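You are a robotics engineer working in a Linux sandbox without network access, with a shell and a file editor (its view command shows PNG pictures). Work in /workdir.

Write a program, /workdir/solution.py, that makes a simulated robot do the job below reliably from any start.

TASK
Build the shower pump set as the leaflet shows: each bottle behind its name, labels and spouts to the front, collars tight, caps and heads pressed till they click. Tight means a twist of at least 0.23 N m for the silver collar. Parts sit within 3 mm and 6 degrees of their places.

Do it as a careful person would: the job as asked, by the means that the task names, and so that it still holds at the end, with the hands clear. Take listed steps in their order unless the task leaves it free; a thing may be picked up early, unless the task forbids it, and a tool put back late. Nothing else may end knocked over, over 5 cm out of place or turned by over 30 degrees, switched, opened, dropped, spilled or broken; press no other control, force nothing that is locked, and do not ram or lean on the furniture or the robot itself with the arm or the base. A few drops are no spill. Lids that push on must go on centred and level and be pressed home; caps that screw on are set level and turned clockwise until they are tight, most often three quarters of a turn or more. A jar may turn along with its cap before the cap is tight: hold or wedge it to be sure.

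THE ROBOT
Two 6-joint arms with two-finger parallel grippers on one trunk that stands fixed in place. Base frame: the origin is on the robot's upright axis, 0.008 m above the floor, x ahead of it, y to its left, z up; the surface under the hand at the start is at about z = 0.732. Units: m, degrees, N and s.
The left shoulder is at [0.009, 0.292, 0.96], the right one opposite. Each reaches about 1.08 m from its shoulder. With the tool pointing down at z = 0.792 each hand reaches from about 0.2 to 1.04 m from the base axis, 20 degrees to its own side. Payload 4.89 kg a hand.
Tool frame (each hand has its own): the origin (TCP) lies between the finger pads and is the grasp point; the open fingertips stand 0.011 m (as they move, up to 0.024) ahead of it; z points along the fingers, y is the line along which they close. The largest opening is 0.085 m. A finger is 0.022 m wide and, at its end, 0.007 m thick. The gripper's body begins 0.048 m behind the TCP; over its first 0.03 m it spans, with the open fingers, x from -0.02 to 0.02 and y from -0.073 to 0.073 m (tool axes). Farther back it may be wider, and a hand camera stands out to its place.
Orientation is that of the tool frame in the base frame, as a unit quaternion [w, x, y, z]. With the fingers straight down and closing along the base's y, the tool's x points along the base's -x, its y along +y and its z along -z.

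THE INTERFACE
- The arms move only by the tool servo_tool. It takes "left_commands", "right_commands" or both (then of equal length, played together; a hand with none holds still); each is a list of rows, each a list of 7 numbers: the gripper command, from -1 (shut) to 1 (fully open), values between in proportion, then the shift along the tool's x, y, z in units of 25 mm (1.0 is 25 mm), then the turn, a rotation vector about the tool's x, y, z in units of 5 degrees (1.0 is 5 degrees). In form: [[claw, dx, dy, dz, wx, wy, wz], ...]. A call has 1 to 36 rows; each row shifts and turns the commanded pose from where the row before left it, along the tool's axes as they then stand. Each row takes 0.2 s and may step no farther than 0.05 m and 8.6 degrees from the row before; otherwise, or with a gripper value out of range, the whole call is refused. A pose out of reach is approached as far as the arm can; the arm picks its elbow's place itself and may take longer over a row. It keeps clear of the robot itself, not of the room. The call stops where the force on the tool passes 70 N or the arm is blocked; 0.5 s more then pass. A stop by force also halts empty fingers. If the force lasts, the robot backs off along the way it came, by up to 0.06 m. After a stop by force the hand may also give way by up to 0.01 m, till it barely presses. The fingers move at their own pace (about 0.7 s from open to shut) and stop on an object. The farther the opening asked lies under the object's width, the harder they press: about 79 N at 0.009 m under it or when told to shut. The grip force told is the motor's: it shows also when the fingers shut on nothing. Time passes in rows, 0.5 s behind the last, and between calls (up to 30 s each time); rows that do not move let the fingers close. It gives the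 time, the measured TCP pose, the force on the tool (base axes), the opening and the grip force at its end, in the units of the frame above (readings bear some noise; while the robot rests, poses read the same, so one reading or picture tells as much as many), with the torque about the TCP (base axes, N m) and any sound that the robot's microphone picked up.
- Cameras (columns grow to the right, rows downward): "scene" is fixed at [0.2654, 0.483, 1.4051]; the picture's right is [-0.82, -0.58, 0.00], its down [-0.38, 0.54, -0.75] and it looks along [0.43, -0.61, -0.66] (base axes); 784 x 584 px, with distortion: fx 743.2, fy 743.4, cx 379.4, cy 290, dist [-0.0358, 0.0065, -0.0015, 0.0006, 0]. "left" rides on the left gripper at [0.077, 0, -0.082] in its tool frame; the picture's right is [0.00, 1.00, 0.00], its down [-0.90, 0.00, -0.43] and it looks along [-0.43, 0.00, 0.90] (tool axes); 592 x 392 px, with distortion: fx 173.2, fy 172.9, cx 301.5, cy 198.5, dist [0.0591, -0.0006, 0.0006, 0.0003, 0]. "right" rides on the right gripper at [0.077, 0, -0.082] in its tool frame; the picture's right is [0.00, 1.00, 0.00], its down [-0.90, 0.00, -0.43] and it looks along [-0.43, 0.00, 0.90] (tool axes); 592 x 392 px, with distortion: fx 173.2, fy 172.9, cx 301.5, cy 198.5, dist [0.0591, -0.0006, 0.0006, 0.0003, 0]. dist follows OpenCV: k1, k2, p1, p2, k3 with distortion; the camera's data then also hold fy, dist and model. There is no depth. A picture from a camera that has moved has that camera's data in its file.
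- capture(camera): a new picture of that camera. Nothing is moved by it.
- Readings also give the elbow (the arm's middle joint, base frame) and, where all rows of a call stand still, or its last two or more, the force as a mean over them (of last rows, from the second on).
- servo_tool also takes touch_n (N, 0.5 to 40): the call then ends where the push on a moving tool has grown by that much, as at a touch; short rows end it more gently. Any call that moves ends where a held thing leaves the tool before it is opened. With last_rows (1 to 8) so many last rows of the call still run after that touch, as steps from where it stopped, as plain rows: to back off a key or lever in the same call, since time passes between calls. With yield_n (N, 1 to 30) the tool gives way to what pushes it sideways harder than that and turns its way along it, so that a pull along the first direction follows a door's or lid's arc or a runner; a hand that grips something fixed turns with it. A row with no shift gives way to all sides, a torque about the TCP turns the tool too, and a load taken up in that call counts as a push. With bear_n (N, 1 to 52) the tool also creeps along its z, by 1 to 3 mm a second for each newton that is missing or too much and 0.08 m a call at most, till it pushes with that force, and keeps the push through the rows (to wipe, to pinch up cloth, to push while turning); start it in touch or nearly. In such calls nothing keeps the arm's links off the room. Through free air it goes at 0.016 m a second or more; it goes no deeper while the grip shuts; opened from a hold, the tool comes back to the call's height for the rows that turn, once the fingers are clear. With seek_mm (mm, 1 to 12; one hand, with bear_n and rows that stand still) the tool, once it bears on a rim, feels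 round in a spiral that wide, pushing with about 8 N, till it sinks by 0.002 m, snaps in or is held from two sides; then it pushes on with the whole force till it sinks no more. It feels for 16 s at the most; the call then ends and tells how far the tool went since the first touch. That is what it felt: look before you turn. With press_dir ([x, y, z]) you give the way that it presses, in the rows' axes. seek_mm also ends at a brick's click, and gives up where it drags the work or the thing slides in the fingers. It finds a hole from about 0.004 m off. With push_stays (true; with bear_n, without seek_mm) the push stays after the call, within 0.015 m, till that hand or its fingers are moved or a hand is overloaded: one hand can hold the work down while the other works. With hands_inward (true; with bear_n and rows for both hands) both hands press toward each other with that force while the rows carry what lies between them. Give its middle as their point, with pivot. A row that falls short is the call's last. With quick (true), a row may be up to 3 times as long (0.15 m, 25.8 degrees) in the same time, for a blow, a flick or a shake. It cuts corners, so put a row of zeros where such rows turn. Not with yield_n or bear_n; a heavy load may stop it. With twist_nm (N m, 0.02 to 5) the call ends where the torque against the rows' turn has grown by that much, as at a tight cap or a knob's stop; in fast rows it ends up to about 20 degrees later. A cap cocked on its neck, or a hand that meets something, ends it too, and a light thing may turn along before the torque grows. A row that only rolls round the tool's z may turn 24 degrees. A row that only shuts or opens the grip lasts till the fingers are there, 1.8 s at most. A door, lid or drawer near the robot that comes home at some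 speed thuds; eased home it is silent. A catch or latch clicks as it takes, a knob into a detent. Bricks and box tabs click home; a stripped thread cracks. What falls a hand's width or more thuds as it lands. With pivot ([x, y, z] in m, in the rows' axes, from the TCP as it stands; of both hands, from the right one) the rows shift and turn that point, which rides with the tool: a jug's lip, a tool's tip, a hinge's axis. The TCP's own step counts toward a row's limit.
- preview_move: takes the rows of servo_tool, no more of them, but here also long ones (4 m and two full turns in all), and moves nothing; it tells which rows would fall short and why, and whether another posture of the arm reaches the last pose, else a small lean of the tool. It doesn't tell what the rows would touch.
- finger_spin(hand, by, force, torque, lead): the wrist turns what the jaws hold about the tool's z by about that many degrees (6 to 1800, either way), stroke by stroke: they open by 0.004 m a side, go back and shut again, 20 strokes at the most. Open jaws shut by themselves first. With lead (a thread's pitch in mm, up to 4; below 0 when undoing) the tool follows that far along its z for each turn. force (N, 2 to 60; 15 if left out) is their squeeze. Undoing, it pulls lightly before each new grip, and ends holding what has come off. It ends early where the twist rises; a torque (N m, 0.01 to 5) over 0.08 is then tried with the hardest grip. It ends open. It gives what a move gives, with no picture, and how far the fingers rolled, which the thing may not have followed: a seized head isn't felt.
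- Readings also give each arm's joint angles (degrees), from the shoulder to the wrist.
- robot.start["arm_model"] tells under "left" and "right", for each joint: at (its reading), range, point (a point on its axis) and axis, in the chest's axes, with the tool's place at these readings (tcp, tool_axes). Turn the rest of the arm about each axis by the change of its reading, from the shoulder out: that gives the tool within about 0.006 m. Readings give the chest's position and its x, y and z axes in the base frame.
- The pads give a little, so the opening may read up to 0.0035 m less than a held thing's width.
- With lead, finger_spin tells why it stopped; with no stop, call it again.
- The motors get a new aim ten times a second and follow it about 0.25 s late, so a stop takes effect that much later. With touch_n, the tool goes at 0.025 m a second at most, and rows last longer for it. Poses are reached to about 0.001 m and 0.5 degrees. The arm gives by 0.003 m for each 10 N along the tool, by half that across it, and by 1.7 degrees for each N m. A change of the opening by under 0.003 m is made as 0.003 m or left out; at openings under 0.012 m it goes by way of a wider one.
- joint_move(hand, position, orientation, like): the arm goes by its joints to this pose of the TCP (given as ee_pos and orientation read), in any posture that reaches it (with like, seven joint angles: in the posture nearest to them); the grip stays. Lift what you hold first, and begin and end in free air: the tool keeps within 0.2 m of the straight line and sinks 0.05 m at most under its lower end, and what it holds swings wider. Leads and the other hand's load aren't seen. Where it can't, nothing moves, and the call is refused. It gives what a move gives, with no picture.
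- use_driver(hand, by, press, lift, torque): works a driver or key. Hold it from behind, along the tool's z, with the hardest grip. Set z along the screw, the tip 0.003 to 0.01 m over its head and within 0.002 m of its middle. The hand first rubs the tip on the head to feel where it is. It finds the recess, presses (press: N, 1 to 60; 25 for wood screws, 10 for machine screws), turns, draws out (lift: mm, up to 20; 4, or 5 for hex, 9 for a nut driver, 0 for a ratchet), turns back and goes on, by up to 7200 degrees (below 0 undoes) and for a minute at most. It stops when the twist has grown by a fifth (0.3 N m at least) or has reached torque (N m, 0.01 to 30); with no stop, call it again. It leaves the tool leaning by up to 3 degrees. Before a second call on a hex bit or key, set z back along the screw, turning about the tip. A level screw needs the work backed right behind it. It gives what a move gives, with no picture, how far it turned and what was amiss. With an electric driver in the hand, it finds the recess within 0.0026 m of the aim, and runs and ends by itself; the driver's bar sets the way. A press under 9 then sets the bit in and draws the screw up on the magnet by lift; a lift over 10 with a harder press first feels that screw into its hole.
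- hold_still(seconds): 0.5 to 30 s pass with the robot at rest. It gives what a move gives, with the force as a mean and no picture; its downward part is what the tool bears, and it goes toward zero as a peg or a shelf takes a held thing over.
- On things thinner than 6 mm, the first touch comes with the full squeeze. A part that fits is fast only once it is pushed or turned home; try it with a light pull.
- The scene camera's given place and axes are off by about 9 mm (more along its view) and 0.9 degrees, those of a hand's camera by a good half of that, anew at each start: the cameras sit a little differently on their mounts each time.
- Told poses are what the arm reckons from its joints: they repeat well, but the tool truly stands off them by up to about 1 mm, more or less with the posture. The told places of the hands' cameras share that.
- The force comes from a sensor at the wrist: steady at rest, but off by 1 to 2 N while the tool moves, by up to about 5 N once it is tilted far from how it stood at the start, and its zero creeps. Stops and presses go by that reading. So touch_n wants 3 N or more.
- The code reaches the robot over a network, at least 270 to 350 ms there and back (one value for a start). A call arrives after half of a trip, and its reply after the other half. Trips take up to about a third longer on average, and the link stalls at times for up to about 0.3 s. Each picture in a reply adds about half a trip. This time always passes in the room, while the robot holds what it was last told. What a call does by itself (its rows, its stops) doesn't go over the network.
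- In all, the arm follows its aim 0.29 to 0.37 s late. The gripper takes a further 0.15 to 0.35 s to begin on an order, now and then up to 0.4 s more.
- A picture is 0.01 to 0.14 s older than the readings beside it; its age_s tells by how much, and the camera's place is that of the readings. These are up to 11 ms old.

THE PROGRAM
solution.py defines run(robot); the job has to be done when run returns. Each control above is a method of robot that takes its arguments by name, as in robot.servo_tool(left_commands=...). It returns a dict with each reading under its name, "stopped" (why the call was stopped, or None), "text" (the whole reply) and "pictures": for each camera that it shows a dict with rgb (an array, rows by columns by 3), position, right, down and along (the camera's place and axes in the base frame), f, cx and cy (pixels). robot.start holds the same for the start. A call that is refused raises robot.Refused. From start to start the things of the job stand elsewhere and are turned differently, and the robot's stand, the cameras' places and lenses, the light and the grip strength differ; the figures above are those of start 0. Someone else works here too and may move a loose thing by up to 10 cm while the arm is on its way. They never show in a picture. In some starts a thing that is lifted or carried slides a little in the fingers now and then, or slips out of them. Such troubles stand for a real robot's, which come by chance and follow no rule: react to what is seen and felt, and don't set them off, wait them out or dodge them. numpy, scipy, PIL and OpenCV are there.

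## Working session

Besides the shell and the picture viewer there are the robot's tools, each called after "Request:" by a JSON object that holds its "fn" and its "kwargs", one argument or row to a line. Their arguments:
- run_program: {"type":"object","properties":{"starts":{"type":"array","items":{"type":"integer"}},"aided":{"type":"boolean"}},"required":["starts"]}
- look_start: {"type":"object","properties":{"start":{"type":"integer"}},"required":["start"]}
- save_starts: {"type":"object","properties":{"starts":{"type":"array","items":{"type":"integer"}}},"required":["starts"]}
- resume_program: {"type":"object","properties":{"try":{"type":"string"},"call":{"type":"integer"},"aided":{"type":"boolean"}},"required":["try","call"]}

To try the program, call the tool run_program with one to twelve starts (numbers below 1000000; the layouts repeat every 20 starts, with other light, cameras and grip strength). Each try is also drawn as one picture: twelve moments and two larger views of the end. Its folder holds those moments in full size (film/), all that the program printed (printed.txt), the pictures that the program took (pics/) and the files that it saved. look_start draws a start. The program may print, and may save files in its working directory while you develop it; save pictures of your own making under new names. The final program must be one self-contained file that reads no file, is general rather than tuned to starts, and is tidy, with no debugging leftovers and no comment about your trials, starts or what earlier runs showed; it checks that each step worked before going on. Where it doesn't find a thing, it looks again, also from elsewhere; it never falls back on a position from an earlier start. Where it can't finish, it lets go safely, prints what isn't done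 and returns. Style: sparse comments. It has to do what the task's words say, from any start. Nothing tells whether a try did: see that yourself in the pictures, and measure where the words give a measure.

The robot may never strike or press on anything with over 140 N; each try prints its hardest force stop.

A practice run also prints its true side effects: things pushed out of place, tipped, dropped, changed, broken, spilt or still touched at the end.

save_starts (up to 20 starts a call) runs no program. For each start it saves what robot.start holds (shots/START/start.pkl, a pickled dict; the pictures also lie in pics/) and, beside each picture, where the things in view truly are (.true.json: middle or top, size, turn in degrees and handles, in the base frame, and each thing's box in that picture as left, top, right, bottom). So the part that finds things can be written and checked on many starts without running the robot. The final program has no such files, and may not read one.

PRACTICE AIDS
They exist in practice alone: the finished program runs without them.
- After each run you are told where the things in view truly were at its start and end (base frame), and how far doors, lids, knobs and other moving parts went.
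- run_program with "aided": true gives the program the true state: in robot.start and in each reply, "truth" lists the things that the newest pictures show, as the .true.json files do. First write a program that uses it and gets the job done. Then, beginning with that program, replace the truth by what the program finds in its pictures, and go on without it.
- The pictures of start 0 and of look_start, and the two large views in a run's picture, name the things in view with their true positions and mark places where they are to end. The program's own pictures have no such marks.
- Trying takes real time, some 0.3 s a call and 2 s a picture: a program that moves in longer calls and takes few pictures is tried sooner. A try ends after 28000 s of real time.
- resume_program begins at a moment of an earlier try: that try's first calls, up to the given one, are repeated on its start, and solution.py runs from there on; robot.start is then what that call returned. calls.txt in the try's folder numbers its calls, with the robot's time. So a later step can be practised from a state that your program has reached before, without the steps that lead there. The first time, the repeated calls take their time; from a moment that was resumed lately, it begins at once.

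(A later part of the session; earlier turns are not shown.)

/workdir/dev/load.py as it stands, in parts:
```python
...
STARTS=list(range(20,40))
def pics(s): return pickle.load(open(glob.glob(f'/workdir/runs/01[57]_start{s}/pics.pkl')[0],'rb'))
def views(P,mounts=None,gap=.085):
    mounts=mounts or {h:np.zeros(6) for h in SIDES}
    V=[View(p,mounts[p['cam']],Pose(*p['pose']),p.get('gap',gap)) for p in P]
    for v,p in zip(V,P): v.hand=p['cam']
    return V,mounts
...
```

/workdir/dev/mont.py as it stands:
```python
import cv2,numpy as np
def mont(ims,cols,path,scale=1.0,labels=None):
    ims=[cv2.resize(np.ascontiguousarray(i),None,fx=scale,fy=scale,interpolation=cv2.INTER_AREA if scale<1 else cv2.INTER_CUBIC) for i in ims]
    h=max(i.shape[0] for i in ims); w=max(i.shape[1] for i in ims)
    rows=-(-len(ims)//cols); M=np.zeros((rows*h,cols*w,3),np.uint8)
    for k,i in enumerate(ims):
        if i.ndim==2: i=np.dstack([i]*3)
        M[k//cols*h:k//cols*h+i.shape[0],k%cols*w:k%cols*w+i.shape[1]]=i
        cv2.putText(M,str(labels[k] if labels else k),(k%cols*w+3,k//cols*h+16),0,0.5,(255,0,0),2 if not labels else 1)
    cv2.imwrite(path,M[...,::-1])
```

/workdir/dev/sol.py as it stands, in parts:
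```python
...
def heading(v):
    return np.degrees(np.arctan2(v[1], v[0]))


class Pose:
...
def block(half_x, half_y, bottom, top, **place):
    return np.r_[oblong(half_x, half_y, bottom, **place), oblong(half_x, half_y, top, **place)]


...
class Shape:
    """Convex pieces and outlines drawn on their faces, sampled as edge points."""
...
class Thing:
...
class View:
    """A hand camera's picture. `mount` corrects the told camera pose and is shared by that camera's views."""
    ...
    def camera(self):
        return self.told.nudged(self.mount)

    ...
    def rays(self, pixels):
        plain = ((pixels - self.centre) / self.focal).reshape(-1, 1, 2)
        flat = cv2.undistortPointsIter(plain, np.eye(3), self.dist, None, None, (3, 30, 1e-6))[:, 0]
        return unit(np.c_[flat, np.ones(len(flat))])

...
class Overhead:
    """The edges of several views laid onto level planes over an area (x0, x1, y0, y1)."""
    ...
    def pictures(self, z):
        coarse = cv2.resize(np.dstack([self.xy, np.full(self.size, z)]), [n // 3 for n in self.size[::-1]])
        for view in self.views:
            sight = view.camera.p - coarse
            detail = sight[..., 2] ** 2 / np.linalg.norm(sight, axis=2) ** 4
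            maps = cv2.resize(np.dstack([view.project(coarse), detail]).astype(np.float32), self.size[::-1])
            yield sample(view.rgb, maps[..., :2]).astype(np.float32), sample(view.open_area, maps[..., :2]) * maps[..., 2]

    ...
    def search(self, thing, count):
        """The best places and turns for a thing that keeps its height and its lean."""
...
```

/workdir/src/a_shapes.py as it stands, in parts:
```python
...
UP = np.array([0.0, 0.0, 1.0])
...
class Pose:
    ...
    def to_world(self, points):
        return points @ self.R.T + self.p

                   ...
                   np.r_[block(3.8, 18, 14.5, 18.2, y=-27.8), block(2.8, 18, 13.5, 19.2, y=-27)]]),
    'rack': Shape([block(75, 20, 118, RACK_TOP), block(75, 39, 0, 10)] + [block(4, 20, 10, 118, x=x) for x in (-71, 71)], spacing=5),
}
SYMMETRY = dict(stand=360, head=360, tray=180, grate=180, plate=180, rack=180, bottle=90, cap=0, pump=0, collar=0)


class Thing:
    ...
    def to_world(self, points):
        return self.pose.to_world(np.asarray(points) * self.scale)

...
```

View /workdir/pics/m.png

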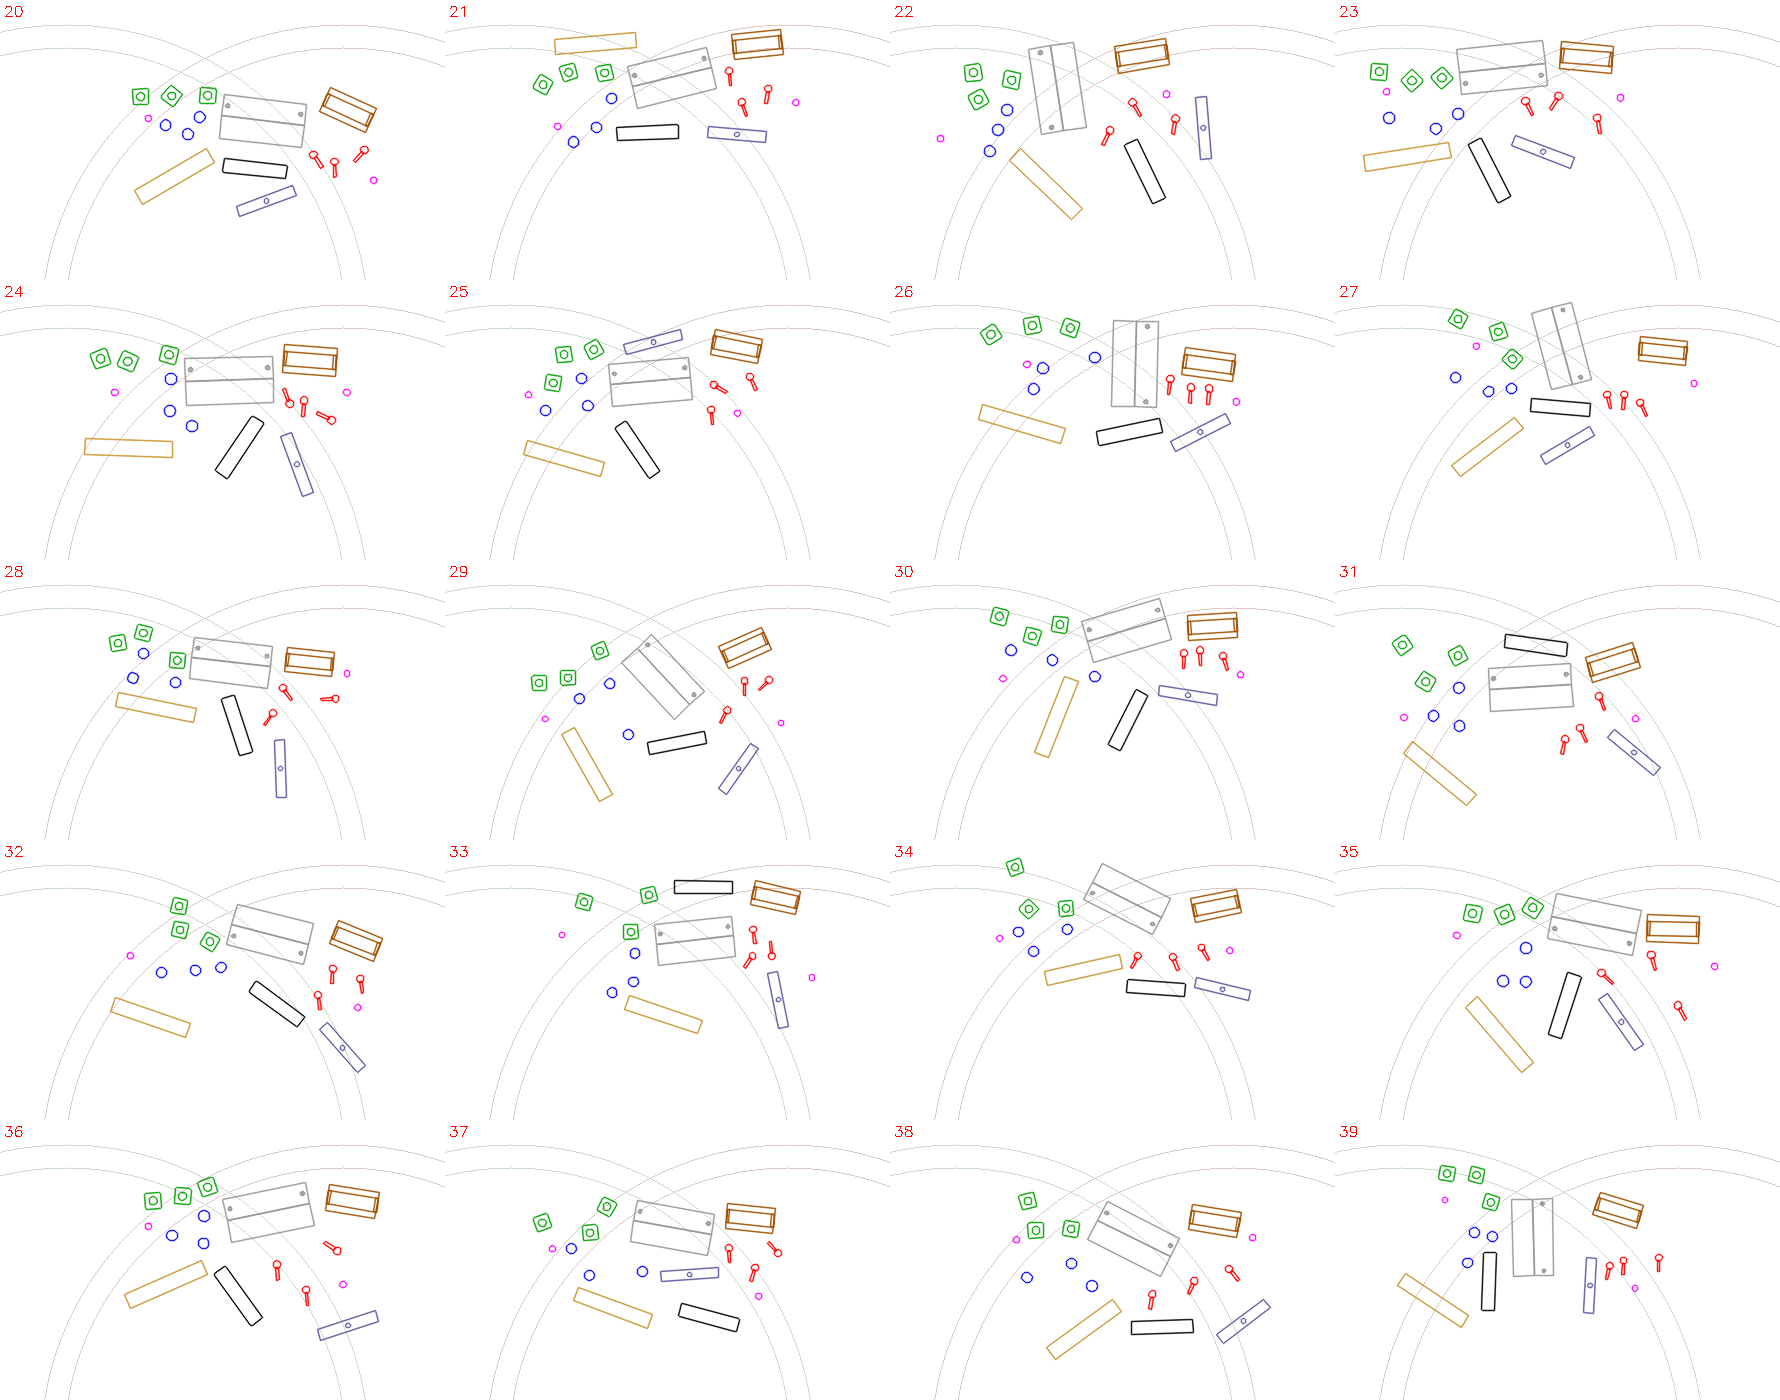

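```bash
cd /workdir && cat > dev/t1.py <<'E'
from load import *
D=pickle.load(open('dev/det.pkl','rb')); ims=[]
for s in (21,23,27,33,34,39):
    V,M=views(pics(s)[:12],D[s][0]); O=Overhead(V,(.15,1.3,-.7,.6)); a=0;w=1e-6
    for f,k in O.pictures(D[s][2]): a=a+f*k[...,None]**2; w=w+k[...,None]**2
    ims.append((a/w).astype(np.uint8)[::-1,::-1])
mont(ims,3,'pics/m.png',.9,labels=(21,23,27,33,34,39))
print({t['name'] for p in pics(21) for t in p['truth']})
for s in range(0,20,4):
    st=pickle.load(open(f'shots/{s}/start.pkl','rb')); print(st['chest position'],st['left_ee_pos'],st['right_ee_pos'],st['left_orientation'])
print(st['arm_model']['left'])
E
python dev/t1.py
```

```text
{'pump stand', 'drip grate', 'silver collar', 'white pump', 'conditioner refill bottle', 'bamboo top plate', 'black drip tray', 'body wash refill bottle', 'shampoo refill bottle', 'black pump head'}
[-0.0, 0.0, 0.9601] [0.5551, 0.0788, 1.0957] [0.6661, -0.4067, 1.0841] [0.0, 0.0, 1.0, 0.0]
[-0.0, 0.0001, 0.9598] [0.6152, 0.2062, 1.1052] [0.6548, -0.3443, 1.0349] [0.0, 0.0, 1.0, 0.0]
[0.0, 0.0, 0.96] [0.6349, 0.2439, 1.0617] [0.5711, -0.2329, 1.0429] [0.0, 0.001, 1.0, 0.0]
[-0.0001, 0.0, 0.96] [0.5582, 0.0528, 1.0818] [0.6089, -0.3754, 1.0751] [0.001, 0.001, 1.0, -0.001]
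[-0.0001, 0.0002, 0.9601] [0.5557, 0.0779, 1.0772] [0.5441, -0.4226, 1.0943] [0.001, -0.001, 1.0, 0.0]
{'at': [21.77, 13.42, 0.0, 84.52, 98.03, 90.01, 21.85], 'range': [[-170.0, 170.0], [-95.0, 112.0], [0.0, 0.0], [2.0, 164.0], [-66.0, 273.0], [-170.0, 170.0], [-175.0, 175.0]], 'point': [[0.06, 0.42, 0.0], [0.0088, 0.2918, 0.0], [0.0088, 0.2918, 0.0], [0.149, 0.3769, 0.4134], [0.5096, 0.2329, 0.3593], [0.4624, 0.115, 0.3593], [0.5555, 0.0778, 0.2594]], 'axis': [[0.0, 0.0, -1.0], [0.3709, 0.9287, 0.0], [0.0, 0.0, 0.0], [0.3709, 0.9287, 0.0], [-0.3709, -0.9287, 0.0], [0.9287, -0.3709, 0.0016], [-0.0015, 0.0004, 1.0]], 'slides': [False, False, False, False, False, False, False], 'tcp': [0.5557, 0.0778, 0.1174], 'tool_axes': [[-1.0, -0.0013, -0.0015], [-0.0013, 1.0, -0.0004], [0.0015, -0.0004, -1.0]]}
```

View /workdir/pics/m.png

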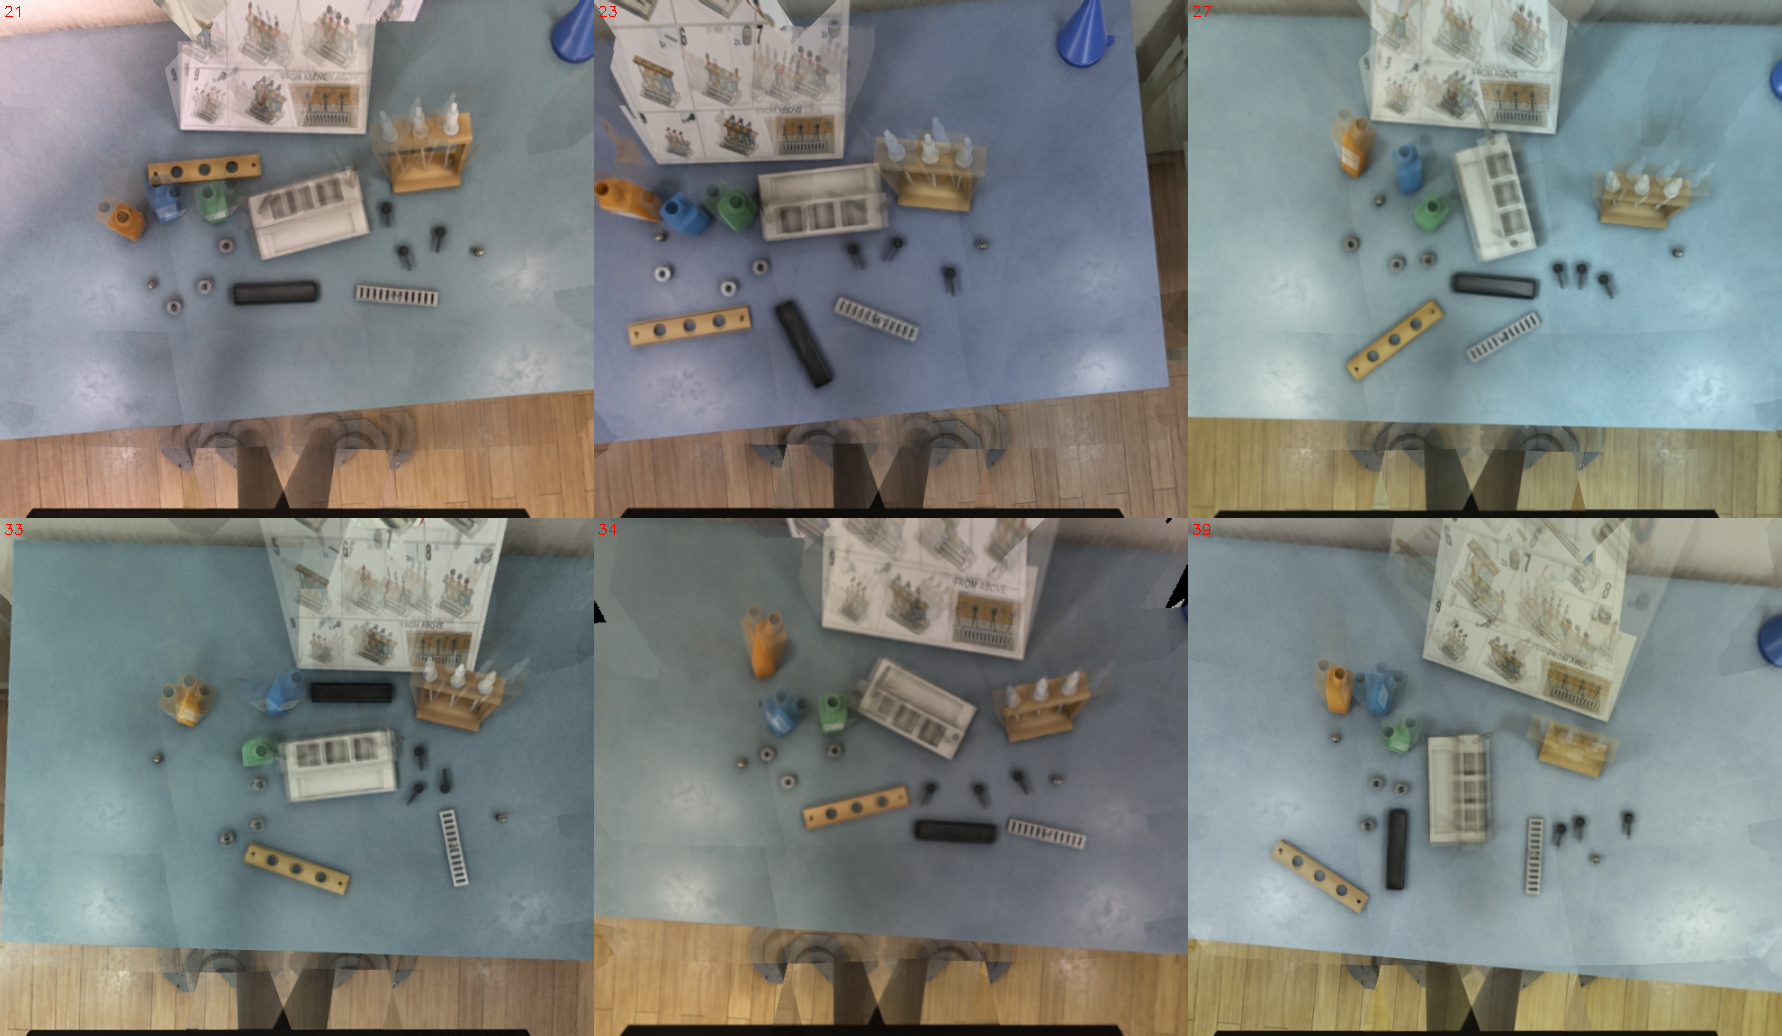

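```bash
cd /workdir && cat > dev/t1.py <<'E'
from load import *
D=pickle.load(open('dev/det.pkl','rb')); s=20
V,M=views(pics(s)[:12],D[s][0])
mont([V[k].rgb for k in (3,5,8,10)],2,'pics/m.png',1.5)
E
python dev/t1.py
```

```text
(no output)
```

View /workdir/pics/m.png

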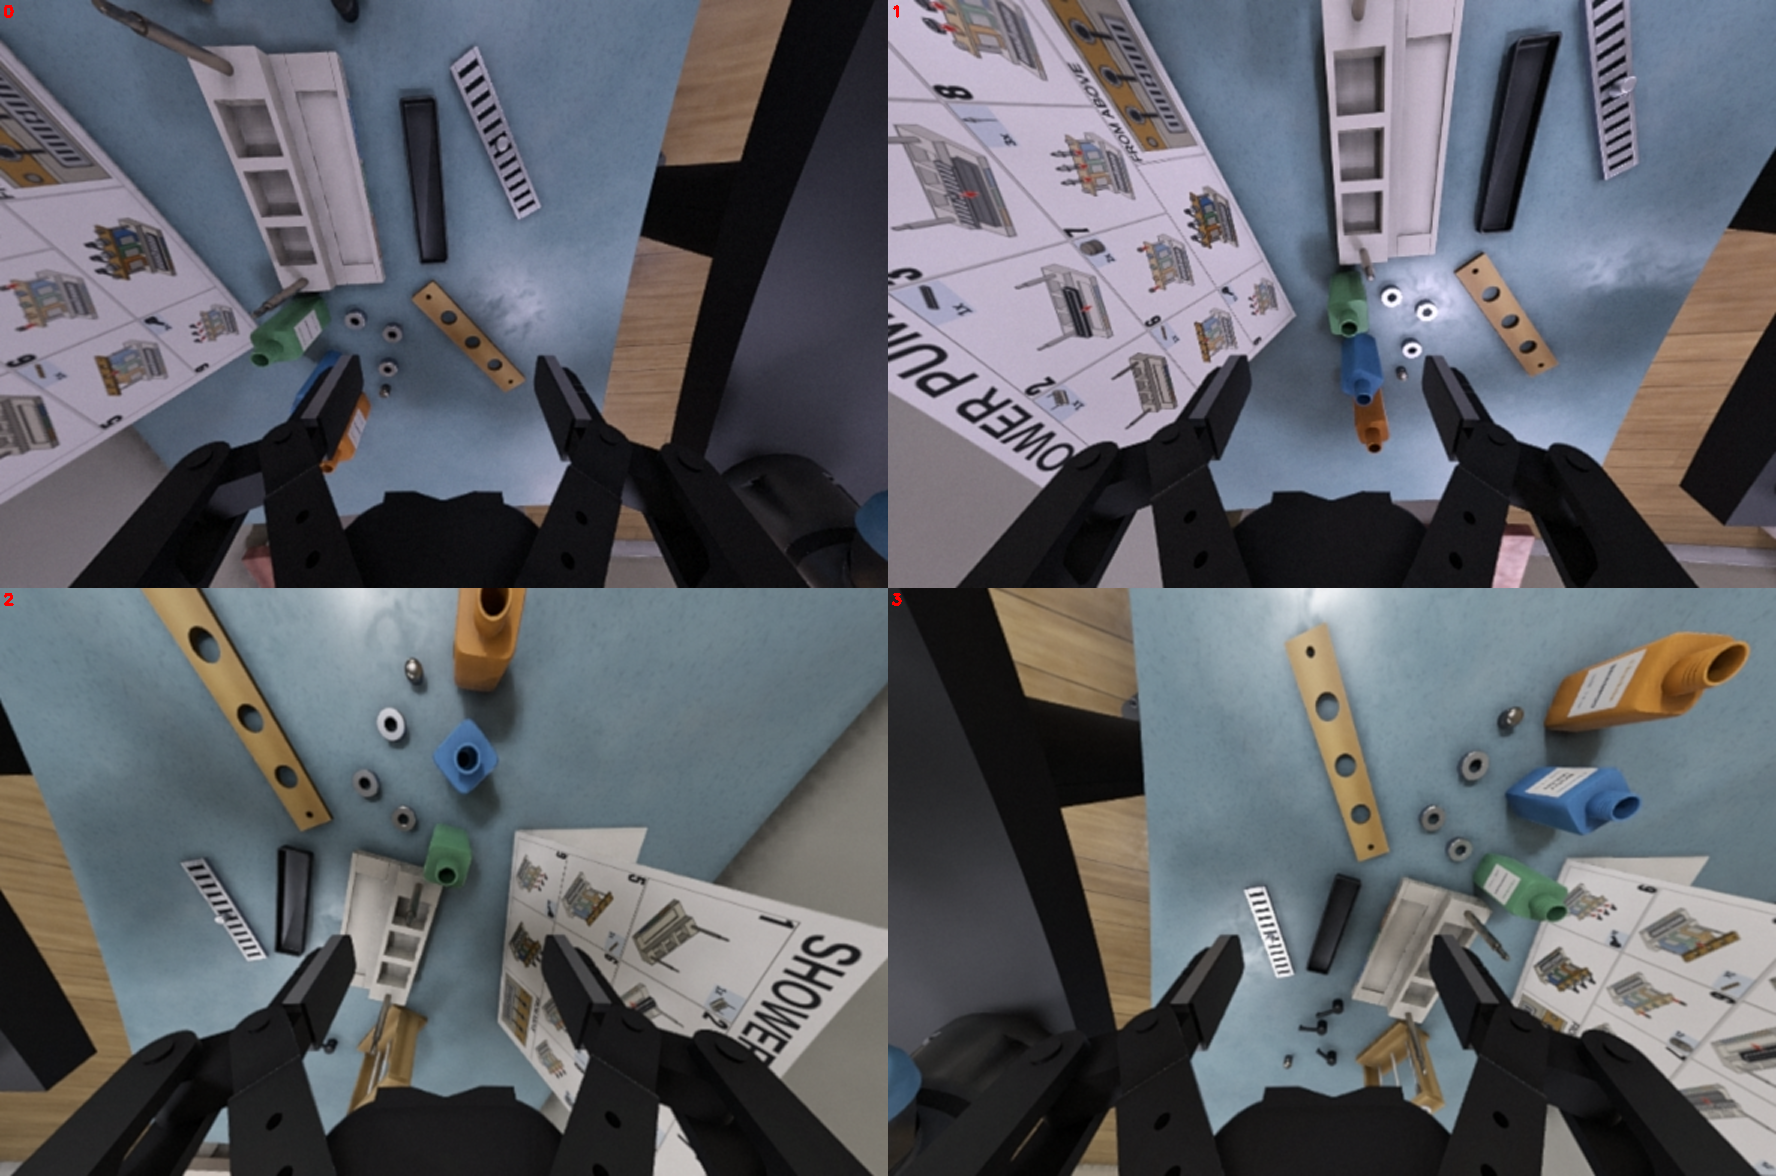

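```bash
cd /workdir && cat > dev/t1.py <<'E'
from load import *
D=pickle.load(open('dev/det.pkl','rb')); s=20
V,M=views(pics(s)[:12],D[s][0]); z=D[s][2]; sc=D[s][1][0][3]
S=View(pickle.load(open('shots/0/start.pkl','rb'))['pictures']['scene'],np.zeros(6),None,0)
def tri(*obs):
    A=0;b=0
    for v,p in obs:
        d=v.camera.R@v.rays(np.array([p],float))[0]; P=np.eye(3)-np.outer(d,d); A=A+P; b=b+P@v.camera.p
    return np.linalg.solve(A,b)
bl=tri((V[8],(515/1.5,242/1.5)),(V[5],(407/1.5,315/1.5)),(V[10],(677/1.5,269/1.5)))
tl=tri((V[8],(888/1.5,342/1.5)),(S,(75,110)))
bb=tri((V[8],(647/1.5,239/1.5)),(V[10],(820/1.5,267/1.5)),(S,(102,262)))
print(bl,tl,bb,z,sc,np.linalg.norm((tl-bl)[:2]),tl[2]-z,np.linalg.norm(bb-bl),heading(tl-bl),heading(bb-bl))
def shape(w,d,h): return Shape([np.r_[block(w,2,0,4,y=2),block(w,2,h-2,h,y=d)]],spacing=10)
for s in (20,21,23,27,33,34,39):
  V,M=views(pics(s)[:12],D[s][0]); z=D[s][2]; sc=D[s][1][0][3]; th=[Thing(k,Pose(p,R),c) for k,p,R,c in D[s][1]]
  O=Overhead(V,(.7,1.3,-.7,.6)); ims=[]
  a=0;w=1e-6
  for f,k in O.pictures(z+.004): a=a+f*k[...,None]**2; w=w+k[...,None]**2
  print(s,sc)
E
python dev/t1.py
```

```text
[0.85331186 0.02699643 0.73463857] [1.00133311 0.04967384 0.98274647] [1.02180721 0.06152433 0.75152228] 0.7320910234409689 1.0110332731134994 0.14974831387893053 0.25065544271989804 0.1728233788733355 8.710202784817694 11.580670575429325
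20 1.0110332731134994
21 0.9836564967955691
23 1.0473326366587485
27 0.9600624491137721
33 0.938360755486729
34 0.9337553248643415
39 0.9239719638092041
```

```bash
cd /workdir && python - <<'E'
s=open('src/a_shapes.py').read()
s=s.replace("""spacing=5),
}
SYMMETRY = dict(stand=360, head=360, tray=180, grate=180, plate=180, rack=180, bottle=90, cap=0, pump=0, collar=0)""","""spacing=5),
    'leaflet': Shape([np.r_[block(270, 90, 0, 5, y=90), block(270, 10, 0, 280, y=160)]], spacing=40),
    'edge': Shape([block(195, 0.3, 0, 1)], spacing=4),
}
SYMMETRY = dict(stand=360, head=360, tray=180, grate=180, plate=180, rack=180, edge=180, bottle=90, cap=0, pump=0, collar=0)""")
open('src/a_shapes.py','w').write(s)
E
cat > dev/t1.py <<'E'
from load import *
D=pickle.load(open('dev/det.pkl','rb'))
def one(s):
  V,M=views(pics(s)[:12],D[s][0]); z=D[s][2]; t0=time.time()
  a=Overhead(V,(.78,1.12,-.65,.55)).search(Thing('edge',Pose((z+.002)*UP),1),1)[0]
  b=Overhead(V,(.15,.55,-.55,.55)).search(Thing('edge',Pose(z*UP),2),1)[0]
  print(s,[(round(c[0],2),c[1].p[:2].round(2),round(c[1].yaw)) for c in(a,b)],round(time.time()-t0,1))
  O=Overhead(V,(.15,1.3,-.7,.6)); A=0;w=1e-6
  for f,k in O.pictures(z): A=A+f*k[...,None]**2; w=w+k[...,None]**2
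  im=(A/w).astype(np.uint8)
  for c,L in((a,.195),(b,.39)):
    q=((c[1].to_world(np.array([[-L,0,0],[L,0,0]]))[:,:2]-O.origin)/O.STEP)[:,::-1].astype(int); cv2.line(im,tuple(map(int,q[0])),tuple(map(int,q[1])),(255,0,0),4)
  return im[::-1,::-1]
import multiprocessing as mp; cv2.setNumThreads(1)
mont(mp.Pool(2).map(one,STARTS),5,'pics/m.png',.45,labels=STARTS)
E
OMP_NUM_THREADS=1 python dev/t1.py
```

```text
23 [(np.float64(0.77), array([0.94, 0.28]), 92), (np.float64(0.72), array([0.36, 0.15]), 95)] 0.9
24 [(np.float64(0.87), array([0.93, 0.04]), 69), (np.float64(0.79), array([ 0.16, -0.5 ]), 90)] 0.8
25 [(np.float64(0.85), array([0.93, 0.02]), 97), (np.float64(0.81), array([0.16, 0.48]), 90)] 0.9
29 [(np.float64(0.9), array([ 0.91, -0.1 ]), 97), (np.float64(0.73), array([ 0.17, -0.5 ]), 90)] 0.8
30 [(np.float64(0.83), array([ 1.01, -0.16]), 78), (np.float64(0.76), array([ 0.38, -0.11]), 89)] 0.8
31 [(np.float64(0.87), array([ 0.86, -0.07]), 94), (np.float64(0.74), array([0.17, 0.46]), 90)] 0.8
35 [(np.float64(0.85), array([ 0.92, -0.21]), 85), (np.float64(0.8), array([ 0.17, -0.5 ]), 90)] 0.9
36 [(np.float64(0.85), array([ 0.95, -0.21]), 79), (np.float64(0.76), array([ 0.17, -0.5 ]), 90)] 0.9
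37 [(np.float64(0.87), array([ 0.9 , -0.05]), 105), (np.float64(0.73), array([ 0.26, -0.13]), 92)] 0.8
```

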